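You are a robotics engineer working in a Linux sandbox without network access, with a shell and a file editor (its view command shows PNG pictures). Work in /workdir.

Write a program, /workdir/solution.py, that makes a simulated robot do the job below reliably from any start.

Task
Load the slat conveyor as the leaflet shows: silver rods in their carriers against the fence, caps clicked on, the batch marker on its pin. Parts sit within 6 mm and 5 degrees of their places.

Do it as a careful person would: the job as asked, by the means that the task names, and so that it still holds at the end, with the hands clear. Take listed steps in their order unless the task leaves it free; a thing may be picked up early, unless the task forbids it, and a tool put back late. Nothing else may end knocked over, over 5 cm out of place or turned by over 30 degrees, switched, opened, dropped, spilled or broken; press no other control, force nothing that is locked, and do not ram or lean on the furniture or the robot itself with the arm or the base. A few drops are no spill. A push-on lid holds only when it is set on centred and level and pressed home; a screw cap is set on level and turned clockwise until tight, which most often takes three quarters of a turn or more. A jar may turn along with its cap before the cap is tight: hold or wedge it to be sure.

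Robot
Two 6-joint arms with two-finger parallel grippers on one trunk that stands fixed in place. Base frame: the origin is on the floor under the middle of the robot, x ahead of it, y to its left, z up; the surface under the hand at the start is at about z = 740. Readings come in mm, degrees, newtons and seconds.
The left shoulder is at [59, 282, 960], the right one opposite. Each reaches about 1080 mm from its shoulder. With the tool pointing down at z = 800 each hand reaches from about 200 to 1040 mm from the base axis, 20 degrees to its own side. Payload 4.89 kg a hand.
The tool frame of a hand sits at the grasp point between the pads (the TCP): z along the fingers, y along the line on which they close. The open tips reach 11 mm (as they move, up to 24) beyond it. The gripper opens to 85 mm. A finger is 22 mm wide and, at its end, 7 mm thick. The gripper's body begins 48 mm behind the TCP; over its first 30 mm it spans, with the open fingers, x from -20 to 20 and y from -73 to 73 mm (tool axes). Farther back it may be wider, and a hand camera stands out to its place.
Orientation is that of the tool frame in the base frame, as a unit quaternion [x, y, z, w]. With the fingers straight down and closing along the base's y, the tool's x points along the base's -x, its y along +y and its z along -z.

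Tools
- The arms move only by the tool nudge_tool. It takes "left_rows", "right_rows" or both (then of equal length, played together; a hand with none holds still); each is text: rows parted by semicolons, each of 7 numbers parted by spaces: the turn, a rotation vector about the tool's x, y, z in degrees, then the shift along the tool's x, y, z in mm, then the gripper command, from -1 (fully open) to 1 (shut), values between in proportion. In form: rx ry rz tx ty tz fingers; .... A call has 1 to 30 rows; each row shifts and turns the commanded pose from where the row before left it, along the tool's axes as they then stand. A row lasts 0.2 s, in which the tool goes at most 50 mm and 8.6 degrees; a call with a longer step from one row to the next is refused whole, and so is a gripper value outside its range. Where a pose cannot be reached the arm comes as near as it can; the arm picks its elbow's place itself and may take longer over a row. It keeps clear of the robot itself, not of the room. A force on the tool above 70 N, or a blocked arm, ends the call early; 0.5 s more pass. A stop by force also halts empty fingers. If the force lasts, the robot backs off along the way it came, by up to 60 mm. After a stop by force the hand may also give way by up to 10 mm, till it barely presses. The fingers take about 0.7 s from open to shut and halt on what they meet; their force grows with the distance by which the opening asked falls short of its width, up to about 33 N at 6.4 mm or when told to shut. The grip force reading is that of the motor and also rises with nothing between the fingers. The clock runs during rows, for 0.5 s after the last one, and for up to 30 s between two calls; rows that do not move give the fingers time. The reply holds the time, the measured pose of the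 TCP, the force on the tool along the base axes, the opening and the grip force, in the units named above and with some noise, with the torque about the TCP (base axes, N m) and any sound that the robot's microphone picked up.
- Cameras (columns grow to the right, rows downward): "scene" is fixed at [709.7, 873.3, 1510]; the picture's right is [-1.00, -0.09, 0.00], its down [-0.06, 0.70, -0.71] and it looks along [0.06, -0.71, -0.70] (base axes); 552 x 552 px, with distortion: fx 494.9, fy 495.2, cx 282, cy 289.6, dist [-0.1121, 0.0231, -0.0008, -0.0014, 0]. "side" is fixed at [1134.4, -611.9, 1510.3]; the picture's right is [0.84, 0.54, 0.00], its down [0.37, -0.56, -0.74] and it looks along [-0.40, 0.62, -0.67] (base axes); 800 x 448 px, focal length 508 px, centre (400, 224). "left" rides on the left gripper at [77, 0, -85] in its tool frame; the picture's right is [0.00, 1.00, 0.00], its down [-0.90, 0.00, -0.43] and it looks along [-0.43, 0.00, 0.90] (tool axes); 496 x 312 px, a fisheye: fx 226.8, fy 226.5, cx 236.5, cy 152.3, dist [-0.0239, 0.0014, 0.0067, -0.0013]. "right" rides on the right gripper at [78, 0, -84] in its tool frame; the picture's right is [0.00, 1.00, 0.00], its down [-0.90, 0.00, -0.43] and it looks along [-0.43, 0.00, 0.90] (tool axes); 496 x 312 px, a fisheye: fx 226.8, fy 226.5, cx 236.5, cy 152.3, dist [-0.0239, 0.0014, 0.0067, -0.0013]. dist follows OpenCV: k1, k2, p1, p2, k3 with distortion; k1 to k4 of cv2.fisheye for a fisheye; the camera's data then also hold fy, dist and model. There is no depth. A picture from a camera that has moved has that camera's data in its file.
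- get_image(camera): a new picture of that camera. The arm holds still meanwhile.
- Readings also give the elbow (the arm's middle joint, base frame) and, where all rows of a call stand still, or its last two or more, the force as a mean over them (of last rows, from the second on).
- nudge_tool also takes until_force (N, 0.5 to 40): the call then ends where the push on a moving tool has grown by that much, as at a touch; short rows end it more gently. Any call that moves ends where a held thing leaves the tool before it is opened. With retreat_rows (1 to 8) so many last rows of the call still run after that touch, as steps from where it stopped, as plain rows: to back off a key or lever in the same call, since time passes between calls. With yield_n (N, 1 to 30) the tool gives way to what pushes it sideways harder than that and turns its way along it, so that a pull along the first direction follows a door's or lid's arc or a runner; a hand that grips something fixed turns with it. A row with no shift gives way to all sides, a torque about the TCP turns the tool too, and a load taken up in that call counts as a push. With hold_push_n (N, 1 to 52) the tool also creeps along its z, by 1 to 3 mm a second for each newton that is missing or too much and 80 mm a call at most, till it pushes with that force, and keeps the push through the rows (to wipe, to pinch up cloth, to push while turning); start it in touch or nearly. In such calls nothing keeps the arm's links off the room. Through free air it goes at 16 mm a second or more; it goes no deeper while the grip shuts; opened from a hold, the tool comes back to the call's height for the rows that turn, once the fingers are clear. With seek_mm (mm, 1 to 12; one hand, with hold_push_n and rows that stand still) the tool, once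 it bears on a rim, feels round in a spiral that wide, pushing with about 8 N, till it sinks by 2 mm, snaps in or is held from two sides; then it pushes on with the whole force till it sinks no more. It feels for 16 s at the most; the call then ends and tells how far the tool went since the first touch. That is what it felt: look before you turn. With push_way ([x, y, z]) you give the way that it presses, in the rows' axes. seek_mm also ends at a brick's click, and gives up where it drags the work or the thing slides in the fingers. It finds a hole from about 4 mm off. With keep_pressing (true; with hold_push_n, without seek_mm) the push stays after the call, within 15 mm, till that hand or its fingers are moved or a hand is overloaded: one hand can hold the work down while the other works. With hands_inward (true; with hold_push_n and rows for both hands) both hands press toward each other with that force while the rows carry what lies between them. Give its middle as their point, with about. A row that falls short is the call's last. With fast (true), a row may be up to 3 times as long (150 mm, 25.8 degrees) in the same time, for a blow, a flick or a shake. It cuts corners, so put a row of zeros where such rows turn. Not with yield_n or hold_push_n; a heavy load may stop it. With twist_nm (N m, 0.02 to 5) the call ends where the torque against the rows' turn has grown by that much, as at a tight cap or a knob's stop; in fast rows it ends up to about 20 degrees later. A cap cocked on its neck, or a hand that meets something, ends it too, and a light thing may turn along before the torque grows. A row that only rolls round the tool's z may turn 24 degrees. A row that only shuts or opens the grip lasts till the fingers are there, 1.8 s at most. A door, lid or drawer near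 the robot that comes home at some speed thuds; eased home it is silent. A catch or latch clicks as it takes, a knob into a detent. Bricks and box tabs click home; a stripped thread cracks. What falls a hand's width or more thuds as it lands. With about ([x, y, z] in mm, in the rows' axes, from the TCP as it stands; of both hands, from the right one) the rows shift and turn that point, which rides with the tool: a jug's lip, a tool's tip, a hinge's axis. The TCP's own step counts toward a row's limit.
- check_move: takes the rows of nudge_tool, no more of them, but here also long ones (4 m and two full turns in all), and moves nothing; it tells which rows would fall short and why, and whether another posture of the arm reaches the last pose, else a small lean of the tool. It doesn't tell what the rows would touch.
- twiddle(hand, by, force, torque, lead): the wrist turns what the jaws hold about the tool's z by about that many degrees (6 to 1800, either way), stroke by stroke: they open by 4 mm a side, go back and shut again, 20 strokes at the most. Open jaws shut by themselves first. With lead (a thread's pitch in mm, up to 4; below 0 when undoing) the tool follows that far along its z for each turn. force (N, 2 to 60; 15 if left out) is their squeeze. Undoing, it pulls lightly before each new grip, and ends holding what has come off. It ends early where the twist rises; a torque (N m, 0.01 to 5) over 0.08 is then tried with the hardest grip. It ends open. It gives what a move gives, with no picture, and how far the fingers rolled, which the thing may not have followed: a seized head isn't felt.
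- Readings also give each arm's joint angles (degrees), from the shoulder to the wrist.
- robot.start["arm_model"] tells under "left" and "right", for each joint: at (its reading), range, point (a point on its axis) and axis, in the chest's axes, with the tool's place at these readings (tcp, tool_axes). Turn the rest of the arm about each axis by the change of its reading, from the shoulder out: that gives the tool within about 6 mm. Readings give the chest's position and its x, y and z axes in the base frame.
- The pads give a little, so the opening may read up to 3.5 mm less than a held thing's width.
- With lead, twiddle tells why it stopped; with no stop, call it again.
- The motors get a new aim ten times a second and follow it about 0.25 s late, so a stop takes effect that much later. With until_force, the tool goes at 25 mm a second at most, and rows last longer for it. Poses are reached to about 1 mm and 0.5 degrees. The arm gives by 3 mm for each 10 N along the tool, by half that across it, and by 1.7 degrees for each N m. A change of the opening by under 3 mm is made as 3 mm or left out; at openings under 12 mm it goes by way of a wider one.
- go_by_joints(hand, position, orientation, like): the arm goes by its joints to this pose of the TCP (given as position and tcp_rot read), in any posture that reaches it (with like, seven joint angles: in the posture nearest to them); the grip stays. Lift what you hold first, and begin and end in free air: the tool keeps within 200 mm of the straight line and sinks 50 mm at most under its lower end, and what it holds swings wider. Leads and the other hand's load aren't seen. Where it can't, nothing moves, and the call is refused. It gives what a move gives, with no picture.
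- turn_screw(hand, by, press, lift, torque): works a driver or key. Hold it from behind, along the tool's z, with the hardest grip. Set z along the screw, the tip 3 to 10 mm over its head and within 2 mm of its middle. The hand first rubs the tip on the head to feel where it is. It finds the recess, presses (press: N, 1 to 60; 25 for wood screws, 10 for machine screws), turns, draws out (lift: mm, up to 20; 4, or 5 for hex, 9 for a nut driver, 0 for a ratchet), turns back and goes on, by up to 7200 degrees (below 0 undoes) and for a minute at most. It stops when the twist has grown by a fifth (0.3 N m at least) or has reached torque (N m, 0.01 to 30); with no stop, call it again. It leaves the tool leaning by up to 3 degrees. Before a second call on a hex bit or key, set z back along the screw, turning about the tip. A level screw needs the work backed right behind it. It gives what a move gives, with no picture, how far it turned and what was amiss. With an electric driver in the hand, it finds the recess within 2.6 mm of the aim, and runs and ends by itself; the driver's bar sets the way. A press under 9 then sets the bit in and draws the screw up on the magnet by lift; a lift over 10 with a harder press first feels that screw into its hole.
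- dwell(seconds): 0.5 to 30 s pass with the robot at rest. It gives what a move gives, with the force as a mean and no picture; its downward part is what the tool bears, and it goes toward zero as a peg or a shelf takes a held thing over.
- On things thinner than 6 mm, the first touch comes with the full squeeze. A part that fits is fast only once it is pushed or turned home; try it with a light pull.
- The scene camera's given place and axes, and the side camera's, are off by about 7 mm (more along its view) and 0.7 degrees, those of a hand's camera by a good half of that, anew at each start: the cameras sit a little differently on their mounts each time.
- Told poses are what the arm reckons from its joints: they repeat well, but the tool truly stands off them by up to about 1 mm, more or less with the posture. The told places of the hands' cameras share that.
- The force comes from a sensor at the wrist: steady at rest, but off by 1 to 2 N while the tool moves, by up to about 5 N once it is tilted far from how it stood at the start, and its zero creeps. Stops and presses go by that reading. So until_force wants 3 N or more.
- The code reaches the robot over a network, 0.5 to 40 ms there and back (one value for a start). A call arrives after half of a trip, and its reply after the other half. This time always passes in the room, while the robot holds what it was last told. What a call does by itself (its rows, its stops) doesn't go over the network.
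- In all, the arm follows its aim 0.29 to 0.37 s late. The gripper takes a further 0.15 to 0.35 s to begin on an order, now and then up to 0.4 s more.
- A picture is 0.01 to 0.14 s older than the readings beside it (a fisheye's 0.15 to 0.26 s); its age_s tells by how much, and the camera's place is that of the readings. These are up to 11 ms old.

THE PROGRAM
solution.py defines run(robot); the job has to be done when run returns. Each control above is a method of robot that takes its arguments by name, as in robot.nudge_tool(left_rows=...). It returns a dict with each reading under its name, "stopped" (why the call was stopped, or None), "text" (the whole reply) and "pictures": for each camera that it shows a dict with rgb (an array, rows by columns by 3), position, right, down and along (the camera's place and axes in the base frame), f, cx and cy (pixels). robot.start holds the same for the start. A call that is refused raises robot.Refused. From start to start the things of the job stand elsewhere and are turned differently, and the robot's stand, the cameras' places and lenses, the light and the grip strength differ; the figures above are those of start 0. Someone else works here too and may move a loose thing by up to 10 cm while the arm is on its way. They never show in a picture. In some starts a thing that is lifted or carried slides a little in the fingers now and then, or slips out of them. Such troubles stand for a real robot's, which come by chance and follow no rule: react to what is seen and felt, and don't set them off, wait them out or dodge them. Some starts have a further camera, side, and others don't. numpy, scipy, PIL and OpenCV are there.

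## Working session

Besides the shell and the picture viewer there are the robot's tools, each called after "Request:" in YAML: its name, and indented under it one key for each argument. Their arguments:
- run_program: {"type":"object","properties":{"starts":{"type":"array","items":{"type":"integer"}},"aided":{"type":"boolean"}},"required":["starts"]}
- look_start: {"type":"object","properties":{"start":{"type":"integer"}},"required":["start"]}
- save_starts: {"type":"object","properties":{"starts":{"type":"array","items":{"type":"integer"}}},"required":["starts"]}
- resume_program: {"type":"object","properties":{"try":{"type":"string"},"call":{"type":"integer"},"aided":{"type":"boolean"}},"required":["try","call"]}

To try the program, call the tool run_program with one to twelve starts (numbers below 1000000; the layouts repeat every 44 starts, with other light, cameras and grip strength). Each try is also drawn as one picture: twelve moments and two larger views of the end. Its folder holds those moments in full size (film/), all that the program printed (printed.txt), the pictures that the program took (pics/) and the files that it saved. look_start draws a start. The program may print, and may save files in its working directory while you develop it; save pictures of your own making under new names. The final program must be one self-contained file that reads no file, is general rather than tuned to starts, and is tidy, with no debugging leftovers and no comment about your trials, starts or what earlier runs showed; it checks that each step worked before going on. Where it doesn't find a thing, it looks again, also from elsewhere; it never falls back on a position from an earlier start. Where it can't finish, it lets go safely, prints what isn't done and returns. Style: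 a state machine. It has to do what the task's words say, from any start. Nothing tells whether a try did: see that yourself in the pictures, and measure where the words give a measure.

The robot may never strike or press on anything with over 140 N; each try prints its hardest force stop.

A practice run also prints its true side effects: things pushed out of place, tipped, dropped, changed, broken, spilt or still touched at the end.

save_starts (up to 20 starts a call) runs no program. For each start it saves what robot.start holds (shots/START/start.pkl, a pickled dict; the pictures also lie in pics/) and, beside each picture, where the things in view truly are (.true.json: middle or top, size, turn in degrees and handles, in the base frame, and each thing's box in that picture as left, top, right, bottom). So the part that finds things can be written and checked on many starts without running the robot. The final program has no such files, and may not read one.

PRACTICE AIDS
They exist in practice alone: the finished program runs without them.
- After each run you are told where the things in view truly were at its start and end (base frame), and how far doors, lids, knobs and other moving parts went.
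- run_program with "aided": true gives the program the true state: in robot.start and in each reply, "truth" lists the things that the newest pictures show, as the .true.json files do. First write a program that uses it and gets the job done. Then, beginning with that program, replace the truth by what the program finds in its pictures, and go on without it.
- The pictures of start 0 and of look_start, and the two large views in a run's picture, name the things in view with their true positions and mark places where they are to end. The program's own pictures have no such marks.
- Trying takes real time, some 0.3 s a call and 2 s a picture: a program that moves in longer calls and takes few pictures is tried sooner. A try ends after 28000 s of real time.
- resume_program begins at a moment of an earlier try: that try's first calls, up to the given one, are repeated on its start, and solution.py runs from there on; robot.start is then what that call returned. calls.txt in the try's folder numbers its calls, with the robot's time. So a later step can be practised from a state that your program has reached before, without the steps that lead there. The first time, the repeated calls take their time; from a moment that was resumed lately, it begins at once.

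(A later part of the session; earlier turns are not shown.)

```bash
cd /workdir/w; cat src/s5*.py
```

```text
# ---------------------------------------------------------------- seeing the parts

def silveriness(camera):
    """About 100 on bare metal and 0 on the table, which is greener than the rods and never as bright."""
    rgb = camera.rgb.astype(np.float32) + 4.0
    tint, light = np.log((0.7 * rgb[..., 0] + 0.3 * rgb[..., 2]) / rgb[..., 1]), np.log(rgb.mean(2))
    pixels = grid(np.arange(2, rgb.shape[1], 4), np.arange(2, rgb.shape[0], 4))
    spots = camera.on_level(pixels, 0.0)
    table = (sample(camera.usable, pixels) > 0.99) & ~over_conveyor(camera.position, spots) & (spots[:, 0] < 120)
    table &= ((spots[:, :2] > TABLE_AREA[0] + 30) & (spots[:, :2] < TABLE_AREA[1] - 30)).all(1)
    if table.sum() < 200:
        return np.zeros_like(tint)
    pixels = pixels[table]
    tints, lights = sample(tint, pixels), sample(light, pixels)
    u, v = ((pixel_grid(camera) - camera.centre) / camera.focal).transpose(2, 0, 1)
    terms = np.stack([1 + 0 * u, u, v, u * u + v * v], -1).astype(np.float32)
    basis, plain = sample(terms, pixels), np.abs(tints - np.percentile(tints, 35)) < 0.04
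    for _ in range(3):
        weights = np.linalg.solve(basis[plain].T @ basis[plain] + np.diag([1e-3, 5, 5, 5]), basis[plain].T @ tints[plain])
        plain = np.abs(tints - basis @ weights) < 0.025
    glare = np.clip((light - np.percentile(lights[plain], 90) - 0.05) / 0.2, 0, 1)
    return 100 * np.clip(np.maximum((tint - terms @ weights) / 0.085, glare), -0.4, 1.25).astype(np.float32)


def likeness(camera, part):
    """The picture as one number a pixel: about 100 on a part like this one, whatever its shading."""
    key = "like " + part.colour
    if key not in camera.channels:
        camera.channels[key] = (silveriness(camera) if part.kind == "rod" else
                                150 * channel(camera, part.colour) / (camera.rgb.max(2).astype(np.float32) + 25.0))
    if part.colour == "yellow" and part.upright:
        burnt_out = np.clip(camera.rgb[..., :2].min(2).astype(np.float32) - 225.0, 0.0, 25.0)
        return np.maximum(camera.channels[key], np.where(burnt_out > 0, 3.0 * burnt_out, -100.0))
    return camera.channels[key]


def outline(part, eye):
    """Points on the part's silhouette, with their tangents and the way into the part."""
    profile = part.profile
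    runs = np.diff(profile, axis=0)
    normals = unit(runs[:, ::-1] * (-1, 1))
    offset = eye - part.centre
    along, toward = offset @ part.axis, offset - (offset @ part.axis) * part.axis
    away, toward = np.linalg.norm(toward), unit(toward + 1e-6 * part.radial(np.array(0.0)))
    aside = np.cross(part.axis, toward)
    points, tangents, inward = [], [], []
    for (station, radius), run, normal in zip(profile, runs, normals):
        cosine = (radius - normal[0] * (along - station) / max(normal[1], 1e-6)) / max(away, 1e-6)
        if run[0] > 0 and abs(cosine) < 1:
            shares = np.linspace(3.0, run[0] - 3.0, int(run[0] / 4) + 1)[:, None] / run[0]
            for side in (-1, 1):
                radial = cosine * toward + side * np.sqrt(1 - cosine ** 2) * aside
                points.append((station + shares * run[0]) * part.axis + (radius + shares * run[1]) * radial)
                tangents.append(0 * shares + unit(run[0] * part.axis + run[1] * radial))
                inward.append(0 * shares - radial)
    angles = np.radians(np.arange(0, 360, 10))[:, None]
    ring = np.cos(angles) * toward + np.sin(angles) * aside
    for (station, radius), first, second in zip(profile[1:-1], normals, normals[1:]):
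        if part.kind != "rod" or abs(station) == part.half:
            rim = station * part.axis + radius * ring
            faces = [normal[0] * part.axis + normal[1] * ring for normal in (first, second)]
            edge = np.prod([((offset - rim) * face).sum(1) for face in faces], axis=0) < 0
            points.append(rim[edge])
            tangents.append(np.cross(part.axis, ring[edge]))
            inward.append(-(faces[0] + faces[1])[edge])
    return part.centre + np.vstack(points), np.vstack(tangents), np.vstack(inward)


def over_table(camera, points, world):
    """Whether the lines of sight through the points go on to the table, missing the leaflet."""
    spots = camera.on_level(camera.project(points), 0.0)
    inside = ((spots[:, :2] > TABLE_AREA[0]) & (spots[:, :2] < TABLE_AREA[1])).all(1)
    return inside & ~world.behind_leaflet(camera.position, spots)


def clear_outline(part, camera, world):
    """The outline without what is hidden, or lies before a thing of much the same look."""
    points, tangents, inward = outline(part, camera.position)
    keep = sample(camera.usable, camera.project(points)) > 0.99
    if part.kind == "rod":
        keep &= over_table(camera, points, world)
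    if keep.any():
        near = [other for other in world.parts if np.linalg.norm(other.centre - part.centre) < 260]
        material, early = material_seen(camera.position, (points - 2.5 * unit(inward))[keep], near)
        keep[keep] = (material == NOTHING) | ((early < -1.0) & (part.kind != "rod") & (material != WHEEL)
                                              & ((material != RAIL) | (part.colour != "yellow")))
    return points[keep], tangents[keep], inward[keep]


def magnification(camera, part):
    return camera.focal[0] / np.linalg.norm(part.centre - camera.position)


@dataclass
class Fit:
    """A part as fitted, with the share of its outline that was found and the number of points on that outline."""
    part: Part
    quality: float = 0.0
    count: int = 0


def fit_part(part, cameras, world, shifts, turns, windows=(6.0, 3.0, 2.0), growth=0.5):
    """Moves a part until its outline matches the pictures. Shifts and turns are its freedoms, by their spreads."""
    shifts, turns = np.reshape(shifts, (-1, 3)), np.reshape(turns, (-1, 3))

    def placed(values):
        rotation = turn(values[len(shifts):-1] @ turns)
        return replace(part, centre=part.centre + values[:len(shifts)] @ shifts, axis=rotation @ part.axis), rotation

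    def errors(values):
        moved, rotation = placed(values)
        return np.concatenate([misfit(camera, moved.centre + (local + values[-1] * growth * outward) @ rotation.T,
                                      pixels, normals) for camera, local, outward, pixels, normals in matches])

    values = np.zeros(len(shifts) + len(turns) + 1)
    for window in windows:
        (moved, rotation), matches, count = placed(values), [], 0
        for camera in cameras:
            points, tangents, inward = clear_outline(moved, camera, world)
            if len(points) >= 8:
                outward = -unit(inward)
                pixels, normals = edge_normals(camera, points + values[-1] * growth * outward, tangents, inward)
                pixels, found = locate_edges(camera, likeness(camera, part), pixels, normals,
                                             max(window * magnification(camera, moved), 1.5), least=7.0)
                matches.append((camera, (points - moved.centre)[found] @ rotation, outward[found] @ rotation,
                                pixels[found], normals[found]))
                count += len(points)
        if sum(len(match[1]) for match in matches) < 8:
            return Fit(part, count=count)
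        values = least_squares(lambda v: np.r_[soften(errors(v), max(window / 3, 0.7)), v], values, max_nfev=10).x
    tolerance = np.concatenate([np.full(len(local), max(1.1, 0.9 * magnification(camera, moved)))
                                for camera, local, *_ in matches])
    return Fit(placed(values)[0], (np.abs(errors(values)) < tolerance).sum() / count, count)


def seeing(cameras, part, most=4):
    """The nearest cameras that have the part, or one of its ends, in view."""
    chosen = {}
    for station in (-70, 0, 70) if part.kind == "rod" else (0,):
        point = part.centre + station * part.axis
        able = [camera for camera in cameras if sample(camera.usable, camera.project(point[None]))[0] > 0.5]
        able.sort(key=lambda camera: np.linalg.norm(camera.position - point))
        chosen.update({id(camera): camera for camera in able[:most]})
    return list(chosen.values())


def fit_resting(part, cameras, world, windows=(6.0, 3.0, 2.0), growth=0.5):
    """Fits a part that lies or stands at a known height."""
    turns = [] if part.upright else [Z * min(20.0, 300.0 / part.half)]
    return fit_part(part, cameras, world, [5.0 * X, 5.0 * Y], turns, windows, growth)


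def neck_sign(rod, side, camera, world):
    """Above 0 if the rod's look narrows at this end, below 0 if it stays the same, None if the end is hidden."""
    end, inward = rod.centre + side * rod.half * rod.axis, -side * rod.axis
    aside = unit(np.cross(rod.axis, camera.position - end))
    offsets = np.linspace(-1, 1, 41)[:, None] * (rod.radius + 2.5)
    section = offsets * aside + np.sqrt(np.maximum(rod.radius ** 2 - offsets ** 2, 0)) * np.cross(aside, rod.axis)
    strips = np.array([end + (depth + np.linspace(0, 7, 6))[:, None, None] * inward + scale * section
                       for depth, scale in ((NECK_LENGTH + 4.5, 1), (6, 1), (6, 1 - NECK_STEP / rod.radius))])
    pixels = camera.project(strips)
    if sample(camera.usable, pixels).min() < 0.99 or \
            material_seen(camera.position, strips[:2, 0, 8::12].reshape(-1, 3), world.parts)[1].max() > 0:
        return None
    signs = []
    for image in (channel(camera, "light"), likeness(camera, rod)):
        shank, *tips = sample(image, pixels).mean(1)
        basis, tips = np.stack([np.ones(len(shank)), shank, np.gradient(shank)], 1), np.transpose(tips)
        same, slim = ((tips - basis @ np.linalg.lstsq(basis, tips, rcond=None)[0]) ** 2).mean(0) + 10.0
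        signs.append(np.log(same / slim))
    return np.mean(signs)


def necked(rod, cameras, world):
    """The rod with what these pictures add to the evidence, turned so that its neck is at the back."""
    evidence = rod.evidence
    for side in (-1, 1):
        signs = [(neck_sign(rod, side, camera, world), magnification(camera, rod) ** 4) for camera in cameras]
        signs = np.reshape([pair for pair in signs if pair[0] is not None], (-1, 2))
        evidence -= side * signs[:, 0] @ signs[:, 1] / (signs[:, 1].sum() + 0.1)
    return replace(rod, axis=rod.axis * (1 if evidence >= 0 else -1), evidence=abs(evidence))


def rod_candidates(model, cameras, world, cell=3.0):
    """Middles and axes of long silver streaks on the table, best first."""
    xs, ys = (np.arange(low, high, cell) for low, high in TABLE_AREA.T)
    spots = grid(xs, ys, [12.0])
    total, weight = np.zeros(len(spots)), np.zeros(len(spots))
    for camera in cameras:
        pixels = camera.project(spots)
        trust = (sample(camera.usable, pixels) > 0.99) & ~over_conveyor(camera.position, spots)
        trust &= ~world.behind_leaflet(camera.position, spots)
        trust = trust * (300.0 / np.linalg.norm(spots - camera.position, axis=1)) ** 4
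        total += trust * np.clip(sample(likeness(camera, model), pixels) / 100, 0, 1)
        weight += trust
    silver = np.where(weight > 0.05, total / (weight + 1e-9), 0.4).reshape(len(xs), len(ys)).astype(np.float32)
    offsets = grid(np.arange(-36, 37), np.arange(-36, 37)) * cell
    angles, scores = np.arange(0.0, 180.0, 3.0), []
    for angle in angles:
        along, across = np.abs(offsets @ level(angle)[:2]), np.abs(offsets @ level(angle + 90)[:2])
        core = (along < 88) & (across < 8)
        flanks = (along < 88) & (across > 17) & (across < 26)
        tips = (along > 94) & (along < 105) & (across < 8)
        kernel = (core / core.sum() - 0.8 * flanks / flanks.sum() - 0.2 * tips / tips.sum()).reshape(73, 73)
        scores.append(cv2.filter2D(silver, -1, kernel.astype(np.float32), borderType=cv2.BORDER_REPLICATE))
    best, way = np.max(scores, 0).ravel(), angles[np.argmax(scores, 0).ravel()]
    found = []
    while best.max() > 0.3 and len(found) < 12:
        at = best.argmax()
        found.append(Part("rod", 25, spots[at], level(way[at])))
        best[found[-1].distance(spots) < 8.0] = 0.0
    return found


def showing(part, cameras, world):
    """How much of the part's own look the pictures have where it should be, from 0 to 1, or None if it is hidden."""
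    points, values = part.centre + np.linspace(-0.9, 0.9, 19)[:, None] * part.half * part.axis, []
    for camera in seeing(cameras, part):
        pixels, (material, early) = camera.project(points), material_seen(camera.position, points, world.parts)
        clear = (material == NOTHING) & over_table(camera, points, world) if part.kind == "rod" else early < 0
        values += list(sample(likeness(camera, part), pixels)[clear & (sample(camera.usable, pixels) > 0.99)] > 40)
    return np.mean(values) if len(values) > 2 else None


def overlaps(part, others):
    core = part.centre + np.linspace(-0.8, 0.8, 9)[:, None] * part.half * part.axis
    return any(other.distance(core).min() < 0.4 * part.radius for other in others)


def best_apart(fits, models, world):
    """The best fits that overlap nothing, one at most for each of the models."""
    models, parts = list(models), []
    for fit in sorted(fits, key=lambda fit: -fit.quality):
        model = next((model for model in models if model.like(fit.part)), None)
        if model and not overlaps(fit.part, world.parts + parts):
            models.remove(model)
            parts.append(fit.part)
            parts[-1].dbg = (fit.quality, fit.count)  #DEV
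    return parts


def find_rods(models, cameras, world):
    """The rods that lie on the table."""
    fits = []
    for rough in rod_candidates(models[0], cameras, world):
        views = seeing(cameras, rough, 3)
        rough = fit_resting(rough, views, world, (8.0, 4.0), growth=4.0).part
        sized = [fit_resting(replace(rough, size=size, centre=np.r_[rough.centre[:2], size / 2]), views, world,
                             (4.0, 3.5), growth=0.05) for size in CAP_COLOURS]
        rod = necked(max(sized, key=lambda fit: fit.quality).part, views, world)
        fits.append(fit_resting(rod, views, world, (3.0, 2.0)))
    return best_apart([fit for fit in fits if fit.quality > 0.42 and fit.count > 140], models, world)


def colour_candidates(part, cameras, world):
    """Places at which several pictures agree on a patch of the part's colour."""
    rest = min(part.half, part.radius)
    spots, trust = [], []
    for camera in cameras:
        mask = colour_mask(camera, part.colour) * camera.usable
        _, _, stats, middles = cv2.connectedComponentsWithStats(mask.astype(np.uint8))
        for area, middle in zip(stats[1:, cv2.CC_STAT_AREA], middles[1:]):
            for height in {rest, part.half, BELT_TOP + rest} if area > 25 else ():
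                spot = camera.on_level(middle, height)
                full = 4 * part.radius * part.half * (camera.focal[0] / np.linalg.norm(spot - camera.position)) ** 2
                on_table = (spot[:2] > TABLE_AREA[0] - 15).all() and (spot[:2] < TABLE_AREA[1]).all()
                on_belt = abs(spot[0]) < 50 and abs(spot[1]) < WHEEL_Y + 10
                if 0.2 < area / full < 2.6 and on_table and on_belt == (height > BELT_TOP):
                    spots.append(spot)
                    trust.append(np.linalg.norm(spot - camera.position) ** -4.0 * min(area / full, 1.0) ** 2)
    if not spots:
        return []
    spots, votes = np.array(spots), 0.0
    for camera in cameras:
        pixels, mask = camera.project(spots), (likeness(camera, replace(part, axis=-Z)) > 35).astype(np.float32)
        open_view = (sample(camera.usable, pixels) > 0.99) & (material_seen(camera.position, spots, world.parts)[1] < 5)
        votes = votes + open_view * (2 * sample(cv2.GaussianBlur(mask, (0, 0), 2.0), pixels) - 1)
    found = []
    votes[World(world.leaflet).distance(spots) < -10.0] = 0.0
    votes[conveyor_distances(spots).min(0) < 2.0] = 0.0
    while votes.max() > 0.5:
        near = np.linalg.norm(spots - spots[votes.argmax()], axis=1) < 1.5 * part.radius
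        found.append(np.average(spots, 0, near * np.array(trust)))
        votes[near] = 0.0
    return found


def find_coloured(models, cameras, world):
    """The caps of one colour, or the marker, standing or lying."""
    model, fits = models[0], []
    for spot in colour_candidates(model, cameras, world):
        floor = 0.0 if spot[2] < BELT_TOP else BELT_TOP
        standing = replace(model, centre=np.r_[spot[:2], floor + model.half], axis=-Z)
        views = seeing(cameras, standing)
        tries = [fit_resting(standing, views, world)]
        if tries[0].quality < 0.8:
            tries += [fit_resting(replace(model, centre=np.r_[spot[:2], floor + model.radius], axis=level(angle)),
                                  views, world) for angle in range(0, 180 if model.kind == "cap" else 360, 30)]
        fits.append(max(tries, key=lambda fit: fit.quality + 0.1 * fit.part.upright))
    return best_apart([fit for fit in fits if fit.quality > 0.45 and fit.count > 30], models, world)


def find_loose(models, cameras, world):
    """Those of the wanted parts that lie about."""
    found = []
    for colour in dict.fromkeys(model.colour for model in models):
        alike = [model for model in models if model.colour == colour]
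        found += (find_rods if colour == "silver" else find_coloured)(alike, cameras, world.plus(*found))
    return found
```

```bash
cd /workdir/w; cat src/s6*.py
```

```text
# ---------------------------------------------------------------- planning

# Choices for a grasp, the best first: where along the axis, how much wider than the part, at which pitch.
STATIONS = {"rod": (22.0, 32.0, -40.0, -55.0), "cap": (0.0,), "marker": (0.0,)}
PLAYS = (24.0, 16.0, 11.0, 7.0)
PITCHES = {"rod": (15.0, 0.0, 28.0, -15.0), "cap": (-22.0, -32.0, -44.0, 40.0, 25.0, 0.0),
           "marker": (20.0, 0.0, 35.0, -20.0, -44.0, 44.0)}
TIP_DEPTH = {"rod": 5.0, "cap": 5.0, "marker": 13.0}
SLIDES = (0 * X, 15 * Y, -15 * Y, -25 * X, 30 * Y, -30 * Y, -50 * X, -80 * X)
FENCE_GAP, RELEASE_PLAY = 9.0, 12.0


@dataclass
class Grasp:
    """A way to take a part: the part in the tool's axes, the tool's yaw, the way back and a slide before it."""
    arm: Arm
    part: Part
    held: Part
    yaw: float
    opening: float
    away: np.ndarray
    slide: np.ndarray = None

    @property
    def pose(self):
        return holding_pose(self.held, self.part, self.yaw)

    @property
    def hover(self):
        return shifted(self.pose, self.away)

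    @property
    def view(self):
        """A pose near the hover from which all of the part is in the picture."""
        back = np.clip(2.2 * self.pose[4] + 20, 0, 70) if self.part.kind == "rod" else 0.0
        pose = shifted(self.hover, -back * level(self.yaw))
        return pose if self.arm.reaches(pose) else self.hover


@dataclass
class Drop:
    """A place for a held part, the tool's yaw there, and whether it is the part's home."""
    goal: Part
    yaw: float
    final: bool

    @property
    def lead_in(self):
        """Shifts from the last pose: where the way in begins, and where it bends."""
        if self.final and self.goal.kind == "rod":
            return np.array([Z * 55 - X * FENCE_GAP, -X * FENCE_GAP])
        if self.final and self.goal.kind == "cap":
            return np.array([-X * 34, 0 * X])
        return np.array([Z * 45, 0 * Z])

    @property
    def lead_out(self):
        return -X * 45 if self.final and self.goal.kind == "cap" else Z * 75

    def pose(self, held):
        return holding_pose(held, self.goal, self.yaw)


def holding_pose(held, goal, yaw):
    """The tool pose that puts a held part at the goal."""
    rise = np.arctan2(goal.axis[2], goal.axis @ level(yaw)) + np.arctan2(held.axis[0], held.axis[2])
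    pose = np.r_[goal.centre, yaw, wrap(np.degrees(rise) + 90.0)]
    return shifted(pose, -tool_axes(pose) @ held.centre)


def yaws_for(part):
    if part.upright and part.axis[:2] @ part.axis[:2] < 0.01:
        return np.arange(-210.0, 211.0, 30.0)
    return np.array([yaw for yaw in heading(part.axis) + np.arange(-360.0, 361.0, 180.0) if abs(yaw) < 225])


def pose_cost(arm, poses):
    """How awkward the poses are for the arm; infinite if it cannot take them."""
    spare, roll, housings = arm.reach.solve(arm.frame, poses)
    across = -arm.side * arm.frame.to_base(poses[:, :3], np.eye(3))[0][:, 1]
    if spare.min() < 10 or roll.min() < 4 or housings[..., 2].min() < 75 or across.max() > 270:
        return np.inf
    return max(0.0, 35 - spare.min()) / 15 + max(0.0, across.max() + 30) / 150


def gap_cost(gap):
    return np.inf if gap < 1.5 else max(0.0, 7.0 - gap) ** 2 / 8


def drop_cost(arm, held, drop, world):
    """The cost of putting a held part down and letting go of it."""
    pose = drop.pose(held)
    if not -50 < pose[4] < 72:
        return np.inf
    poses = np.array([shifted(pose, shift) for shift in (*drop.lead_in, *np.outer((0, 0.3, 1), drop.lead_out))])
    cost = pose_cost(arm, poses) + abs(drop.yaw) / 150
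    if cost < np.inf:
        cost += gap_cost(world.clearance(poses, hand_skin(2 * held.radius + RELEASE_PLAY))) / 2
    return cost


def best_drop(arm, held, goal, final, world):
    drops = [Drop(goal, yaw, final) for yaw in yaws_for(goal) if not goal.upright or abs(yaw) <= 90]
    costs = [drop_cost(arm, held, drop, world) for drop in drops]
    return min(costs), drops[int(np.argmin(costs))]


def holds(part):
    """Ways to hold a part, as (cost, the part in the tool's axes, yaw)."""
    floor = part.centre[2] - part.drop if part.centre[2] < BELT_TOP + 13 else 0.0
    for (i, station), (j, pitch), yaw in itertools.product(enumerate(STATIONS[part.kind]),
                                                           enumerate(PITCHES[part.kind]), yaws_for(part)):
        axes, spot = tool_axes([0, 0, 0, yaw, pitch]), part.centre + station * part.axis
        room = (spot[2] - floor - 2.3 - 11.0 * abs(axes[2, 0])) / -axes[2, 2]
        position = spot + axes[:, 2] * (min(TIP_DEPTH[part.kind], room) - finger_tip(2 * part.radius))
        yield 0.7 * i + 0.5 * j + abs(yaw) / 150, part.relative(position, axes), yaw


def best_slide(grasp, world):
    """The cost of the best level slide that frees a part from under other things, and that slide."""
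    skin, best = np.vstack([hand_skin(2 * grasp.part.radius), grasp.held.skin()]), (np.inf, None)
    for slide in SLIDES:
        cost = np.linalg.norm(slide) / 25
        if cost < best[0]:
            poses = np.array([shifted(grasp.pose, 4 * Z + slide + share * grasp.away) for share in (0, 0.2, 0.4, 0.7, 1)])
            cost += pose_cost(grasp.arm, poses) + gap_cost(world.without(grasp.part).clearance(poses, skin) + 2.5)
            best = min(best, (cost, slide), key=lambda pair: pair[0])
    return best


def best_approach(arm, part, held, yaw, world):
    """The cost of the best opening and direction for a hold, and that grasp."""
    pose, best = holding_pose(held, part, yaw), (np.inf, None)
    for extra, away in ((0.0, 85 * Z), (0.3, -85 * tool_axes(pose)[:, 2])):
        poses = np.array([shifted(pose, share * away) for share in (0.0, 0.2, 0.45, 1.0)])
        extra += pose_cost(arm, poses)
        for k, play in enumerate(PLAYS):
            if extra + 0.4 * k < best[0]:
                opening = 2 * part.radius + play
                cost = extra + 0.4 * k + gap_cost(world.clearance(poses, hand_skin(opening)))
                best = min(best, (cost, Grasp(arm, part, held, yaw, opening, away)), key=lambda pair: pair[0])
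    if best[0] == np.inf:
        return np.inf, None
    cost, best[1].slide = best_slide(best[1], world)
    return best[0] + cost, best[1]


def best_transfer(arms, parts, goal, final, world):
    """The best way to take one of the parts to the goal: (cost, grasp, drop). Parts go in turn from the pin's end."""
    first = max(part.centre[1] for part in parts)
    options = [(cost + (first - part.centre[1]) / 200, arm, part, held, yaw)
               for part in parts for cost, held, yaw in holds(part) for arm in arms]
    best, drops = (np.inf, None, None), {}
    for cost, arm, part, held, yaw in sorted(options, key=lambda option: option[0]):
        if cost + pose_cost(arm, holding_pose(held, part, yaw)[None]) < best[0]:
            key = (arm.name, id(part), *np.rint(np.r_[held.centre, 50 * held.axis]))
            if key not in drops:
                drops[key] = best_drop(arm, held, goal, final, world.without(part))
            cost += drops[key][0]
            if cost < best[0]:
                approach_cost, grasp = best_approach(arm, part, held, yaw, world)
                best = min(best, (cost + approach_cost, grasp, drops[key][1]), key=lambda transfer: transfer[0])
    return best


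def resting_places(part, near, world):
    """Free places on the table for a part, in each attitude that may help, the nearest first."""
    axes = [level(angle) for angle in (0, 60, -60, 90, -90, 180)]
    axes = axes if part.kind == "rod" else [-Z] + axes[:3]
    loaded, places = world.plus(*homes()), []
    for rank, axis in enumerate(axes):
        model, free = replace(part, axis=axis), []
        spots = grid(np.arange(-265, -30, 25), np.arange(-525, 526, 25), [model.drop])
        spots = spots[(spots[:, 0] - abs(axis[0]) * model.half > -280) & ((spots[:, 0] < -170) | (abs(spots[:, 1]) > 290))]
        core = np.linspace(-1, 1, 9)[:, None] * model.half * axis
        gaps = loaded.distance((spots[:, None] + core).reshape(-1, 3)).reshape(len(spots), -1).min(1) - model.radius
        costs = np.linalg.norm(spots - near, axis=1) / 100 + np.maximum(50 - gaps, 0) / 8 + rank
        for at in np.argsort(costs):
            if gaps[at] > 22 and len(free) < 5 and all(np.linalg.norm(spots[at] - spot) > 70 for spot in free):
                free.append(spots[at])
                places.append((costs[at], replace(model, centre=spots[at])))
    return [place for _, place in sorted(places, key=lambda pair: pair[0])]


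def best_detour(arms, parts, home, world, later):
    """A transfer to a resting place from which the part can be taken home, even once the later things are there."""
    fallback = (np.inf, None, None)
    for part in parts:
        others = world.without(part)
        for place in resting_places(part, part.centre, others):
            onward = best_transfer(arms, [place], home, True, others.plus(place, *later))[0] < 9
            if onward or (fallback[1] is None and not place.upright and part.axis[2] > 0.9):
                transfer = best_transfer(arms, [part], place, False, world)
                if onward and transfer[1]:
                    return transfer
                fallback = transfer if transfer[1] else fallback
    return fallback


def way_out(arm, skin, world):
    """The straight shift that takes the hand out of a tight place with the most room."""
    back = -tool_axes(arm.pose)[:, 2]
    ways = [way * length for way in unit([Z, back, -X, Z - X]) for length in (90.0, 50.0)]
    ways = [way for way in ways if arm.reaches(shifted(arm.pose, way))] or [20.0 * Z]
    return max(ways, key=lambda way: sum(min(world.clearance(shifted(arm.pose, length * unit(way)), skin), 15.0)
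                                         for length in (4, 10, 20, 35, np.linalg.norm(way))))


def route(arm, target, skin, world):
    """The lowest way to the target that the arm can take clear of everything, or None."""
    ends = np.array([arm.pose, target])
    needed = min(20.0, max(world.clearance(ends[:1], skin), 0.0), world.clearance(ends[1:], skin)) - 1.0
    for height, pull in sorted(itertools.product((0, 130, 165, 200, 240, 290), (0, 50, 110, 180)), key=sum):
        middle = np.array([ends[0], ends.mean(0), ends[1]]) - np.outer([0.5, 1.0, 0.5], [pull, 0, 0, 0, 0])
        middle[:, 2] = np.maximum(middle[:, 2], height)
        corners = np.vstack([ends[:1], middle, ends[1:]])
        legs = [(a, b) for a, b in zip(corners, corners[1:]) if np.abs(a - b).max() > 1e-6] or [ends]
        poses = np.vstack([between(a, b, 30.0) for a, b in legs])
        spare, roll, housings = arm.reach.solve(arm.frame, poses)
        if spare.min() > 6 and roll.min() > 2 and housings[..., 2].min() > 70:
            if world.distance(housings.reshape(-1, 3)).min() > 65 and world.clearance(poses, skin) >= needed:
                return poses
    return None
```

```bash
cd /workdir/w; cat src/s7*.py
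```

```text
# ---------------------------------------------------------------- the job

# Poses from which the left hand surveys its half of the table; the right hand's are their mirror images.
VIEWS = np.array([(-170, 400, 260, 0, 0), (-100, 440, 200, -90, 0), (-100, 290, 190, -90, 0),
                  (-150, 110, 230, 0, 0), (-40, 100, 195, 60, 0), (-160, 90, 160, 0, 55)], float)
FURTHER_VIEWS = np.array([(-10, 480, 230, -90, 0), (-30, 330, 250, 0, 20), (-220, 520, 200, -90, 0),
                          (-200, 170, 190, -90, 0), (-220, 60, 170, 0, 20), (-20, 60, 250, 0, 0)], float)
PARK = np.array([500.0, 500.0, 1060.0])
SEARCH = np.array([(0, 0), (1.6, 0), (-1.6, 0), (0, 1.6), (0, -1.6), (1.9, 1.9), (-1.9, -1.9), (1.9, -1.9), (-1.9, 1.9),
                   (3.3, 0), (-3.3, 0)])
MOST_TROUBLES, MOST_TRIES = 30, 8


class State(Enum):
    LOCATE = auto()
    SURVEY = auto()
    CHOOSE = auto()
    INSPECT = auto()
    GRASP = auto()
    CARRY = auto()
    SEAT_ROD = auto()
    SET_MARKER = auto()
    FIT_CAP = auto()
    SET_DOWN = auto()
    RELEASE = auto()
    PUSH_HOME = auto()
    RECOVER = auto()
    FINISH = auto()
    DONE = auto()


def fit_home(home, cameras, world, expected):
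    """The part that is at or near this home, or None. An expected part stays unless the pictures deny it."""
    views, fits = seeing(cameras, home, 3), []
    for back in (0.0, 12.0):
        start = replace(home, centre=home.centre - back * home.axis)
        fits.append(fit_part(start, views, world, [5.0 * home.axis, *home.radial(np.array([0, np.pi / 2]))], []))
        if fits[0].quality > 0.8:
            break
    fit, shown = max(fits, key=lambda fit: fit.quality), showing(home, cameras, world)
    DEV('home', home.name, fit.part.centre - home.centre, fit.quality, fit.count, shown)  #DEV
    aside = np.linalg.norm(np.cross(fit.part.centre - home.centre, home.axis))
    if fit.quality < (0.7 if expected else 0.5) or fit.count < 16 or aside > 5:
        return expected if shown is None or shown > 0.7 else None
    if home.kind == "rod":
        return necked(replace(fit.part, evidence=expected.evidence + 0.4 if expected else 0.2), views, world)
    return fit.part


def shortfall(part, home):
    """How far a part still has to go along its axis to be home."""
    return (home.centre - part.centre) @ home.axis


class Job:
    """The state machine. Each state is a method that returns the next state or raises Trouble."""

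    def __init__(self, robot):
        self.robot = robot
        self.frame = Frame([0.0, 0.0, TABLE_HEIGHT, 0.0])
        self.arms = [Arm(robot, name, self.frame) for name in ("left", "right")]
        self.homes = homes()
        self.rod_for = dict(zip(self.homes[-len(SLOT_SIZES):], self.homes))
        self.filled, self.loose, self.clicked = {}, [], set()
        self.tries = dict.fromkeys(self.homes, 0)
        self.leaflet = np.array([600.0, 0.0, 0.0])
        self.arm = self.home = self.grasp = self.drop = self.held = None
        self.troubles, self.retries, self.calibrated, self.fresh = 0, 0, False, False

    def run(self):
        handlers = {State.LOCATE: self.locate, State.SURVEY: self.survey, State.CHOOSE: self.choose,
                    State.INSPECT: self.inspect, State.GRASP: self.take, State.CARRY: self.carry,
                    State.SEAT_ROD: self.seat_rod, State.SET_MARKER: self.set_marker, State.FIT_CAP: self.fit_cap,
                    State.SET_DOWN: self.set_down, State.RELEASE: self.release, State.PUSH_HOME: self.push_home,
                    State.RECOVER: self.recover, State.FINISH: self.finish}
        state = State.LOCATE
        while state is not State.DONE:
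            try:
                DEV('state', state.name)  #DEV
                state = handlers[state]()
            except Trouble as trouble:
                print(f"{state.name.lower().replace('_', ' ')}: {trouble}")
                self.troubles += 1
                state = State.RECOVER if self.troubles < MOST_TROUBLES else State.FINISH

    # ---- moving and looking

    @property
    def world(self):
        return World(self.leaflet, self.loose + list(self.filled.values()))

    def use(self, arm):
        """Makes this the working arm, after moving the other one out of its way."""
        if self.arm is not arm:
            self.park(self.arms[arm is self.arms[0]])
            self.arm = arm

    def park(self, arm):
        self.travel(arm, np.r_[self.frame.from_base(PARK * (1, arm.side, 1), np.eye(3))[0], 0.0, 0.0])

    def skin(self, arm):
        skin = hand_skin(round(max(arm.width, arm.opening)))
        return np.vstack([skin, self.held.skin()]) if self.held and arm is self.arm else skin

    def travel(self, arm, pose):
        if np.abs(arm.pose - pose).max() > 1.0:
            way = route(arm, pose, self.skin(arm), self.world)
            if way is None:
                raise Trouble("there is no clear way for the arm")
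            self.expect(arm.follow(way, rest=2))

    def go_to_view(self, view):
        """Takes the hand to a view, or as near to it as the arm reaches. Returns whether it could."""
        for pose in (shifted(view, -X * back) for back in range(0, 200, 10)):
            if self.arm.reaches(pose) and route(self.arm, pose, self.skin(self.arm), self.world) is not None:
                self.travel(self.arm, pose)
                return True
        return False

    @staticmethod
    def expect(stopped):
        if stopped:
            raise Trouble(f"a move ended early ({stopped})")

    def feel(self, pose, force, step=2.5):
        """Moves toward the pose until something pushes back. Returns the way that was left."""
        stopped = self.arm.move(pose, step, until_force=force)
        if stopped and "as much as was asked" not in stopped:
            self.expect(stopped)
        return pose[:3] - self.arm.pose[:3]

    def look(self, arm):
        camera = arm.picture().nudged(arm.mount).within(self.frame)
        hide_hand(camera, *arm.measured(), arm.width, 3.0)
        return camera

    def tour(self, views):
        """Pictures from those of the views that can be reached, with the arm, its pose and its opening."""
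        shots = []
        for arm in self.arms[::-1] if self.arm is self.arms[1] else self.arms:
            self.use(arm)
            arm.grip(FULL_OPENING)
            for view in views * (1, arm.side, 1, arm.side, 1):
                if self.go_to_view(view):
                    shots.append((arm, arm.picture(), self.frame.to_base(*arm.measured()), arm.width))
        return shots

    def calibrated_tour(self, views):
        """Takes a tour, and fits the conveyor's frame and the cameras' mounts to the first one."""
        shots = self.tour(views)
        if not self.calibrated:
            for _, camera, hand, width in shots:
                hide_hand(camera, *hand, width, 6.0)
            rough = find_conveyor([camera for _, camera, *_ in shots]) or self.frame
            frame, mounts, _, quality = calibrate(rough, [(int(arm.side < 0), camera) for arm, camera, *_ in shots])
            DEV('calibrated', frame.place, quality)  #DEV
            self.rebase(frame if quality > 0.6 else rough)
            if quality <= 0.6:
                raise Trouble("the pictures do not match the conveyor")
            for arm, mount in zip(self.arms, mounts):
                arm.mount = mount
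        cameras = []
        for arm, camera, hand, width in shots:
            camera = camera.nudged(arm.mount).within(self.frame)
            hide_hand(camera, *self.frame.from_base(*hand), width, 3.0)
            cameras.append(register(camera, list(self.filled.values())))
        if not self.calibrated:
            self.leaflet = find_leaflet(cameras + [Camera(self.robot.start["pictures"]["scene"]).within(self.frame)])
            self.calibrated = True
        return cameras

    def rebase(self, frame):
        self.frame = frame
        for arm in self.arms:
            arm.rebase(frame)

    def take_stock(self, cameras):
        """Works out from the pictures which homes are filled and where the other parts are."""
        expected, self.filled, self.loose = self.filled, {}, []
        for home in self.homes[::-1]:
            if self.tries[home] and home not in self.filled:
                others = World(self.leaflet, [part for place, part in expected.items() if place is not home])
                self.note_home(home, fit_home(home, cameras, others, expected.get(home)))
        missing = [home for home in self.homes if home not in self.filled]
        for part in self.loose:
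            missing.remove(next(home for home in missing if home.like(part)))
        self.loose += find_loose(missing, cameras, self.world)
        self.clicked = {home for home in self.clicked & set(self.filled) if shortfall(self.filled[home], home) < 4.0}

    def note_home(self, home, part):
        """Records what is seen at a home. A cap can only be there on its rod; a rod the wrong way round is loose."""
        self.filled.pop(home, None)
        if part and (part.axis @ home.axis < 0 or (home.kind == "marker" and shortfall(part, home) > 5.0)):
            self.loose.append(part)
        elif part:
            self.filled[home] = part
            if home.kind == "cap":
                self.filled[self.rod_for[home]] = self.rod_for[home]

    def measure_hold(self):
        """Finds how the part sits in the fingers now, together with any error of the arm's own reckoning."""
        position, axes = self.arm.measured()
        part = self.held.carried(position, axes)
        camera = register(self.look(self.arm), self.world.parts + [part])
        fit = fit_part(part, [camera], self.world, np.diag([1.5, 1.0, 3.0]), [3.0 * axes[:, 1]])
        DEV('hold', part, fit)  #DEV
        if fit.quality > 0.5 and fit.count >= 12:
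            self.held = fit.part.relative(position, axes)

    # ---- the states

    def locate(self):
        """Finds the conveyor roughly, if need be with the hands looking out from elsewhere."""
        frame = find_conveyor([Camera(picture) for picture in self.robot.start["pictures"].values()])
        for yaw, pitch in ((0.0, 15.0), (-40.0, 25.0), (20.0, 35.0)):
            if frame is None:
                for arm in self.arms:
                    lookout = self.frame.from_base(np.array([560.0, 300.0 * arm.side, 1090.0]), np.eye(3))[0]
                    self.expect(arm.move(np.r_[lookout, yaw * arm.side, pitch], rest=2))
                scene = Camera(self.robot.get_image(camera="scene")["pictures"]["scene"])
                frame = find_conveyor([scene] + [arm.picture() for arm in self.arms])
        if frame is None:
            print("The conveyor is not to be seen.")
            return State.FINISH
        self.rebase(frame)
        return State.SURVEY

    def survey(self):
        """Looks the whole table over, and from further places if a part is missing."""
        cameras = self.calibrated_tour(VIEWS)
        self.take_stock(cameras)
        if len(self.world.parts) < len(self.homes):
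            self.take_stock(cameras + self.calibrated_tour(FURTHER_VIEWS))
        DEV('stock', self.frame.place, self.leaflet, self.loose, list(self.filled.values()))  #DEV
        self.fresh = True
        return State.CHOOSE

    def choose(self):
        """Plans the next transfer in the leaflet's order. Caps that the rods would cover are first moved aside."""
        to_come = [home for home in self.homes if home not in self.filled and home.kind != "cap"]
        for cap in [part for part in self.loose if part.kind == "cap" and to_come]:
            if self.in_the_way(cap, to_come):
                self.home = next(home for home in self.homes[::-1] if home.like(cap))
                _, self.grasp, self.drop = best_detour(self.arms, [cap], self.home, self.world, to_come)
                if self.grasp:
                    return State.INSPECT
        for self.home in self.homes:
            if self.tries[self.home] >= MOST_TRIES:
                continue
            if self.home in self.filled and self.needs_push(self.home):
                return State.PUSH_HOME
            parts = [part for part in self.loose if part.like(self.home)]
            if parts and self.home not in self.filled and (self.home.kind != "cap" or self.rod_for[self.home] in self.filled):
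                cost, self.grasp, self.drop = best_transfer(self.arms, parts, self.home, True, self.world)
                if cost > 9:
                    detour = best_detour(self.arms, parts, self.home, self.world, [])
                    _, self.grasp, self.drop = detour if detour[1] else (cost, self.grasp, self.drop)
                if self.grasp:
                    return State.INSPECT
        return State.FINISH if self.fresh else State.SURVEY

    def in_the_way(self, cap, to_come):
        """Whether a loose cap would be hard to see or to take once the rods are on the conveyor."""
        return cap.centre[0] > -135 and min(home.distance(np.r_[cap.centre[:2], home.centre[2]]) for home in to_come) < 40

    def needs_push(self, home):
        if home.kind == "cap":
            return home not in self.clicked
        return home.kind == "rod" and shortfall(self.filled[home], home) > 4.5

    def inspect(self):
        """Hovers over the part and makes sure of where and how it lies now."""
        grasp, planned = self.grasp, self.grasp.part
        DEV('plan', self.homes.index(self.home), grasp.arm.name, planned, grasp.pose, grasp.opening, self.drop)  #DEV
        self.tries[self.home] += 1
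        self.fresh, self.retries = False, 0
        self.use(grasp.arm)
        self.arm.grip(FULL_OPENING)
        self.travel(self.arm, grasp.view)
        self.sight(grasp)
        return State.GRASP if grasp.part.axis @ planned.axis > 0 else State.CHOOSE

    def sight(self, grasp):
        """Corrects a grasp by a new picture of its part."""
        part = grasp.part
        camera, others = self.look(self.arm), self.world.without(part)
        fit = fit_resting(part, [camera], others)
        DEV('inspect', part, fit)  #DEV
        if fit.count < 16:
            return
        if fit.quality < 0.35 or np.linalg.norm(fit.part.centre - part.centre) > 8:
            raise Trouble(f"the {part.name} is no longer where it was")
        if fit.quality > 0.55:
            grasp.yaw += 0.0 if part.upright else wrap(heading(fit.part.axis) - heading(part.axis))
            seen = necked(fit.part, [camera], others) if part.kind == "rod" else fit.part
            self.loose[self.loose.index(part)] = grasp.part = seen

    def take(self):
        """Comes down on the part, looks once more, grips it and lifts it."""
        arm, grasp, axis = self.arm, self.grasp, self.grasp.part.axis
        arm.grip(grasp.opening)
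        near = shifted(grasp.pose, 0.4 * grasp.away)
        self.expect(arm.follow(np.vstack([between(arm.pose, grasp.hover, 20.0), between(grasp.hover, near, 20.0)]), rest=2))
        self.sight(grasp)
        if grasp.part.axis @ axis < 0:
            self.expect(arm.shift(0.6 * grasp.away))
            return State.CHOOSE
        arm.trim(shifted(grasp.pose, 0.4 * grasp.away), 0.7)
        if np.linalg.norm(self.feel(grasp.pose, 7.0, 5.0)) > 4.0:
            raise Trouble(f"the fingers met something on the way to the {grasp.part.name}")
        width = arm.grip(0.0)
        DEV('width', grasp.part.name, width, arm.measured()[0] - grasp.pose[:3])  #DEV
        if not -4.5 < width - 2 * grasp.part.radius < 2.0:
            raise Trouble(f"the fingers closed to {width:.0f} mm on the {grasp.part.name}")
        self.held = grasp.part.relative(*arm.measured())
        self.held.centre[1] = 0.0
        self.loose.remove(grasp.part)
        free = shifted(grasp.pose, 4 * Z + grasp.slide)
        corners = [arm.pose, shifted(grasp.pose, 4 * Z), free, shifted(free, grasp.away)]
        self.expect(arm.follow(np.vstack([between(a, b, 15.0) for a, b in zip(corners, corners[1:])])))
        return State.CARRY

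    def carry(self):
        """Brings the part before its place and checks how it is held."""
        self.travel(self.arm, shifted(self.drop.pose(self.held), self.drop.lead_in[0]))
        self.check_grip()
        if self.held.kind != "rod":
            self.measure_hold()
        else:  #DEV
            self.look(self.arm); DEV('hold', self.held.carried(*self.arm.measured()))  #DEV
        if drop_cost(self.arm, self.held, self.drop, self.world) == np.inf:
            raise Trouble(f"the {self.held.name} has shifted too far in the fingers")
        if not self.drop.final:
            return State.SET_DOWN
        return {"rod": State.SEAT_ROD, "marker": State.SET_MARKER, "cap": State.FIT_CAP}[self.held.kind]

    @property
    def gripping(self):
        return self.arm.width > 2 * min(self.held.radius, self.held.half) - 6

    def check_grip(self):
        if not self.gripping:
            raise Trouble(f"the {self.held.name} has slipped out of the fingers")

    def line_up(self, shift):
        """Goes to the last pose plus a shift, as exactly as the arm can. Returns the last pose."""
        pose = self.drop.pose(self.held)
        self.expect(self.arm.move(shifted(pose, shift), 12.0, rest=2))
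        self.arm.trim(shifted(pose, shift))
        return pose

    def seat_rod(self):
        """Lays the rod into its carrier and slides it up to the fence."""
        gap = FENCE_GAP + 10.0 * self.retries
        pose = self.line_up(Z * 42 - X * gap)
        high = -self.feel(shifted(pose, -Z * 7 - X * gap), 6.0, 5.0)[2] - 7
        DEV('rod height', high)  #DEV
        if 2.5 < high < 18.0:
            high = -self.feel(shifted(pose, -Z * 7 - X * gap), 14.0)[2] - 7 + self.arm.force[2] / 3
            DEV('rod height 2', high)  #DEV
        if high > 9.0:
            raise Trouble("the rod does not go down into its carrier")
        self.expect(self.arm.shift(Z * (1.2 + max(0.0, self.arm.force[2]) / 3.2)))
        left = self.feel(shifted(self.arm.pose, X * (gap + 22)), 5.0, 4.0)
        DEV('rod fence', left[0] - 22, self.arm.force)  #DEV
        if left[0] < 0.5:
            raise Trouble("the rod does not meet the fence")
        self.expect(self.arm.shift(-X * 0.8))
        return State.RELEASE

    def thread(self, depth, force):
        """Pushes the held part over its pin or neck, trying places all round while it meets the rim."""
        way = self.drop.goal.axis
        across = np.array([np.cross(way, Y), Y])
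        for offset in SEARCH @ across:
            pose = self.line_up(offset - way * (depth + 5))
            left = self.feel(shifted(pose, offset + way * 6), force, 1.8) @ way - 6
            DEV('threaded', self.held.name, offset, left, self.arm.force)  #DEV
            if left < 7.0:
                return True
            self.expect(self.arm.shift(-way * max(depth + 5 - left, 3.0)))
            self.check_grip()
        return False

    def set_marker(self):
        """Lowers the marker onto its pin."""
        if not self.thread(PIN_LENGTH, 5.0):
            raise Trouble("the marker does not go onto its pin")
        return State.RELEASE

    def fit_cap(self):
        """Slides the cap over the rod's neck and pushes until it clicks."""
        arm = self.arm
        arm.sounds.clear()
        if not self.thread(CAP_ENGAGED, 10.0):
            raise Trouble("the cap does not go over the rod's neck")
        if not arm.sounds:
            self.feel(shifted(arm.pose, X * 13), 24.0, 1.5)
        DEV('cap pushed', arm.pose - self.drop.pose(self.held), arm.force, arm.sounds)  #DEV
        if arm.sounds:
            self.clicked.add(self.home)
        self.expect(arm.shift(-X * max(0.0, -arm.force[0]) / 3.2))
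        return State.RELEASE

    def set_down(self):
        """Puts the part on the table, to be taken again."""
        pose = self.line_up(Z * 14)
        self.feel(shifted(pose, -Z * 1.5), 4.0)
        return State.RELEASE

    def release(self):
        """Lets go, backs off and checks that the part has stayed in its place."""
        arm, drop = self.arm, self.drop
        self.check_grip()
        arm.grip(2 * self.held.radius + RELEASE_PLAY)
        part, self.held = replace(drop.goal, evidence=self.held.evidence), None
        if drop.final:
            self.filled[self.home] = part
        else:
            self.loose.append(part)
        self.expect(arm.shift(drop.lead_out, 15.0, rest=2))
        if drop.final:
            arm.grip(FULL_OPENING)
            if part.kind == "rod":
                self.go_to_view(np.array([-70.0, part.centre[1], 205.0, 0.0, -8.0]))
            self.note_home(self.home, fit_home(self.home, [self.look(arm)], self.world.without(part), part))
            if self.home not in self.filled:
                raise Trouble(f"the {part.name} is not seen in its place")
        return State.CHOOSE

    def push_home(self):
        """Pushes a rod that is short of the fence, or a cap that has not clicked, with the finger tips."""
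        home, part, pitch = self.home, self.filled[self.home], 60.0
        self.tries[home] += 1
        self.fresh = False
        self.use(self.arms[int(self.frame.to_base(home.centre, np.eye(3))[0][1] < 0)])
        opening = 2 * home.radius - 14.0
        self.arm.grip(opening)
        edge = tool_axes([0, 0, 0, 0, pitch]) @ (-11.0, 0.0, finger_tip(opening))
        pose = np.r_[home.centre - home.half * X - edge, 0.0, pitch]
        start = shifted(pose, -X * (max(shortfall(part, home), 0.0) + 22))
        self.travel(self.arm, start)
        self.arm.trim(start)
        self.arm.sounds.clear()
        force = 36.0 if home.kind == "cap" else 6.0
        short = self.feel(shifted(pose, X * (force / 2.5 + 4)), force, 2.0)[0] - 4 - force / 2.5
        short -= self.arm.force[0] / 3
        DEV('pushed', home.name, short, self.arm.force, self.arm.sounds)  #DEV
        self.expect(self.arm.move(shifted(pose, -X * 35), 15.0))
        if short > 4.0 and not self.arm.sounds:
            raise Trouble(f"the {home.name} does not go home")
        self.filled[home] = home
        self.clicked.add(home)
        return State.CHOOSE

    def recover(self):
        """Frees the hand. What it still holds is tried again, and after that set down to be taken anew."""
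        arm = self.arm
        if arm is None:
            return State.LOCATE
        arm.grip(arm.opening)
        if self.held and not self.gripping:
            self.held = None
        if not self.held and arm.opening < FULL_OPENING:
            arm.grip(min(FULL_OPENING, max(arm.width + 10.0, arm.opening)))
        if self.world.clearance(arm.pose, self.skin(arm)) < 20.0 or arm.pose[2] < 90.0:
            self.expect(arm.shift(way_out(arm, self.skin(arm), self.world), 10.0))
        if not self.held:
            return State.SURVEY
        self.retries += 1
        if self.retries > 2 or drop_cost(arm, self.held, self.drop, self.world) == np.inf:
            self.drop = self.rest_for_held() or self.drop
        return State.CARRY

    def rest_for_held(self):
        """A place on the table at which the held part can be let go, or None."""
        for place in resting_places(self.held, self.arm.pose[:3], self.world):
            cost, drop = best_drop(self.arm, self.held, place, False, self.world)
            if cost < np.inf:
                return drop
        return None

    def finish(self):
        """Lets go of anything held, clears the hands away and reports what is not done."""
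        for step in (self.let_go, *(functools.partial(self.park, arm) for arm in self.arms)):
            try:
                step()
            except Trouble as trouble:
                print(f"finish: {trouble}")
        for home in self.homes:
            if home not in self.filled or self.needs_push(home):
                print(f"Not done: the {home.name} {PIN[1] - home.centre[1]:.0f} mm along from the pin is not home.")
        return State.DONE

    def let_go(self):
        """Lowers a held part until it rests on something, over a free place if there is one, and opens."""
        if self.held:
            drop = self.rest_for_held()
            way = drop and route(self.arm, shifted(drop.pose(self.held), 45 * Z), self.skin(self.arm), self.world)
            if way is not None:
                self.arm.follow(way)
            self.arm.shift(-Z * self.arm.pose[2], 5.0, until_force=4.0)
            self.arm.grip(2 * self.held.radius + RELEASE_PLAY)
            self.held = None
            self.arm.shift(80 * Z)


def run(robot):
    Job(robot).run()
```

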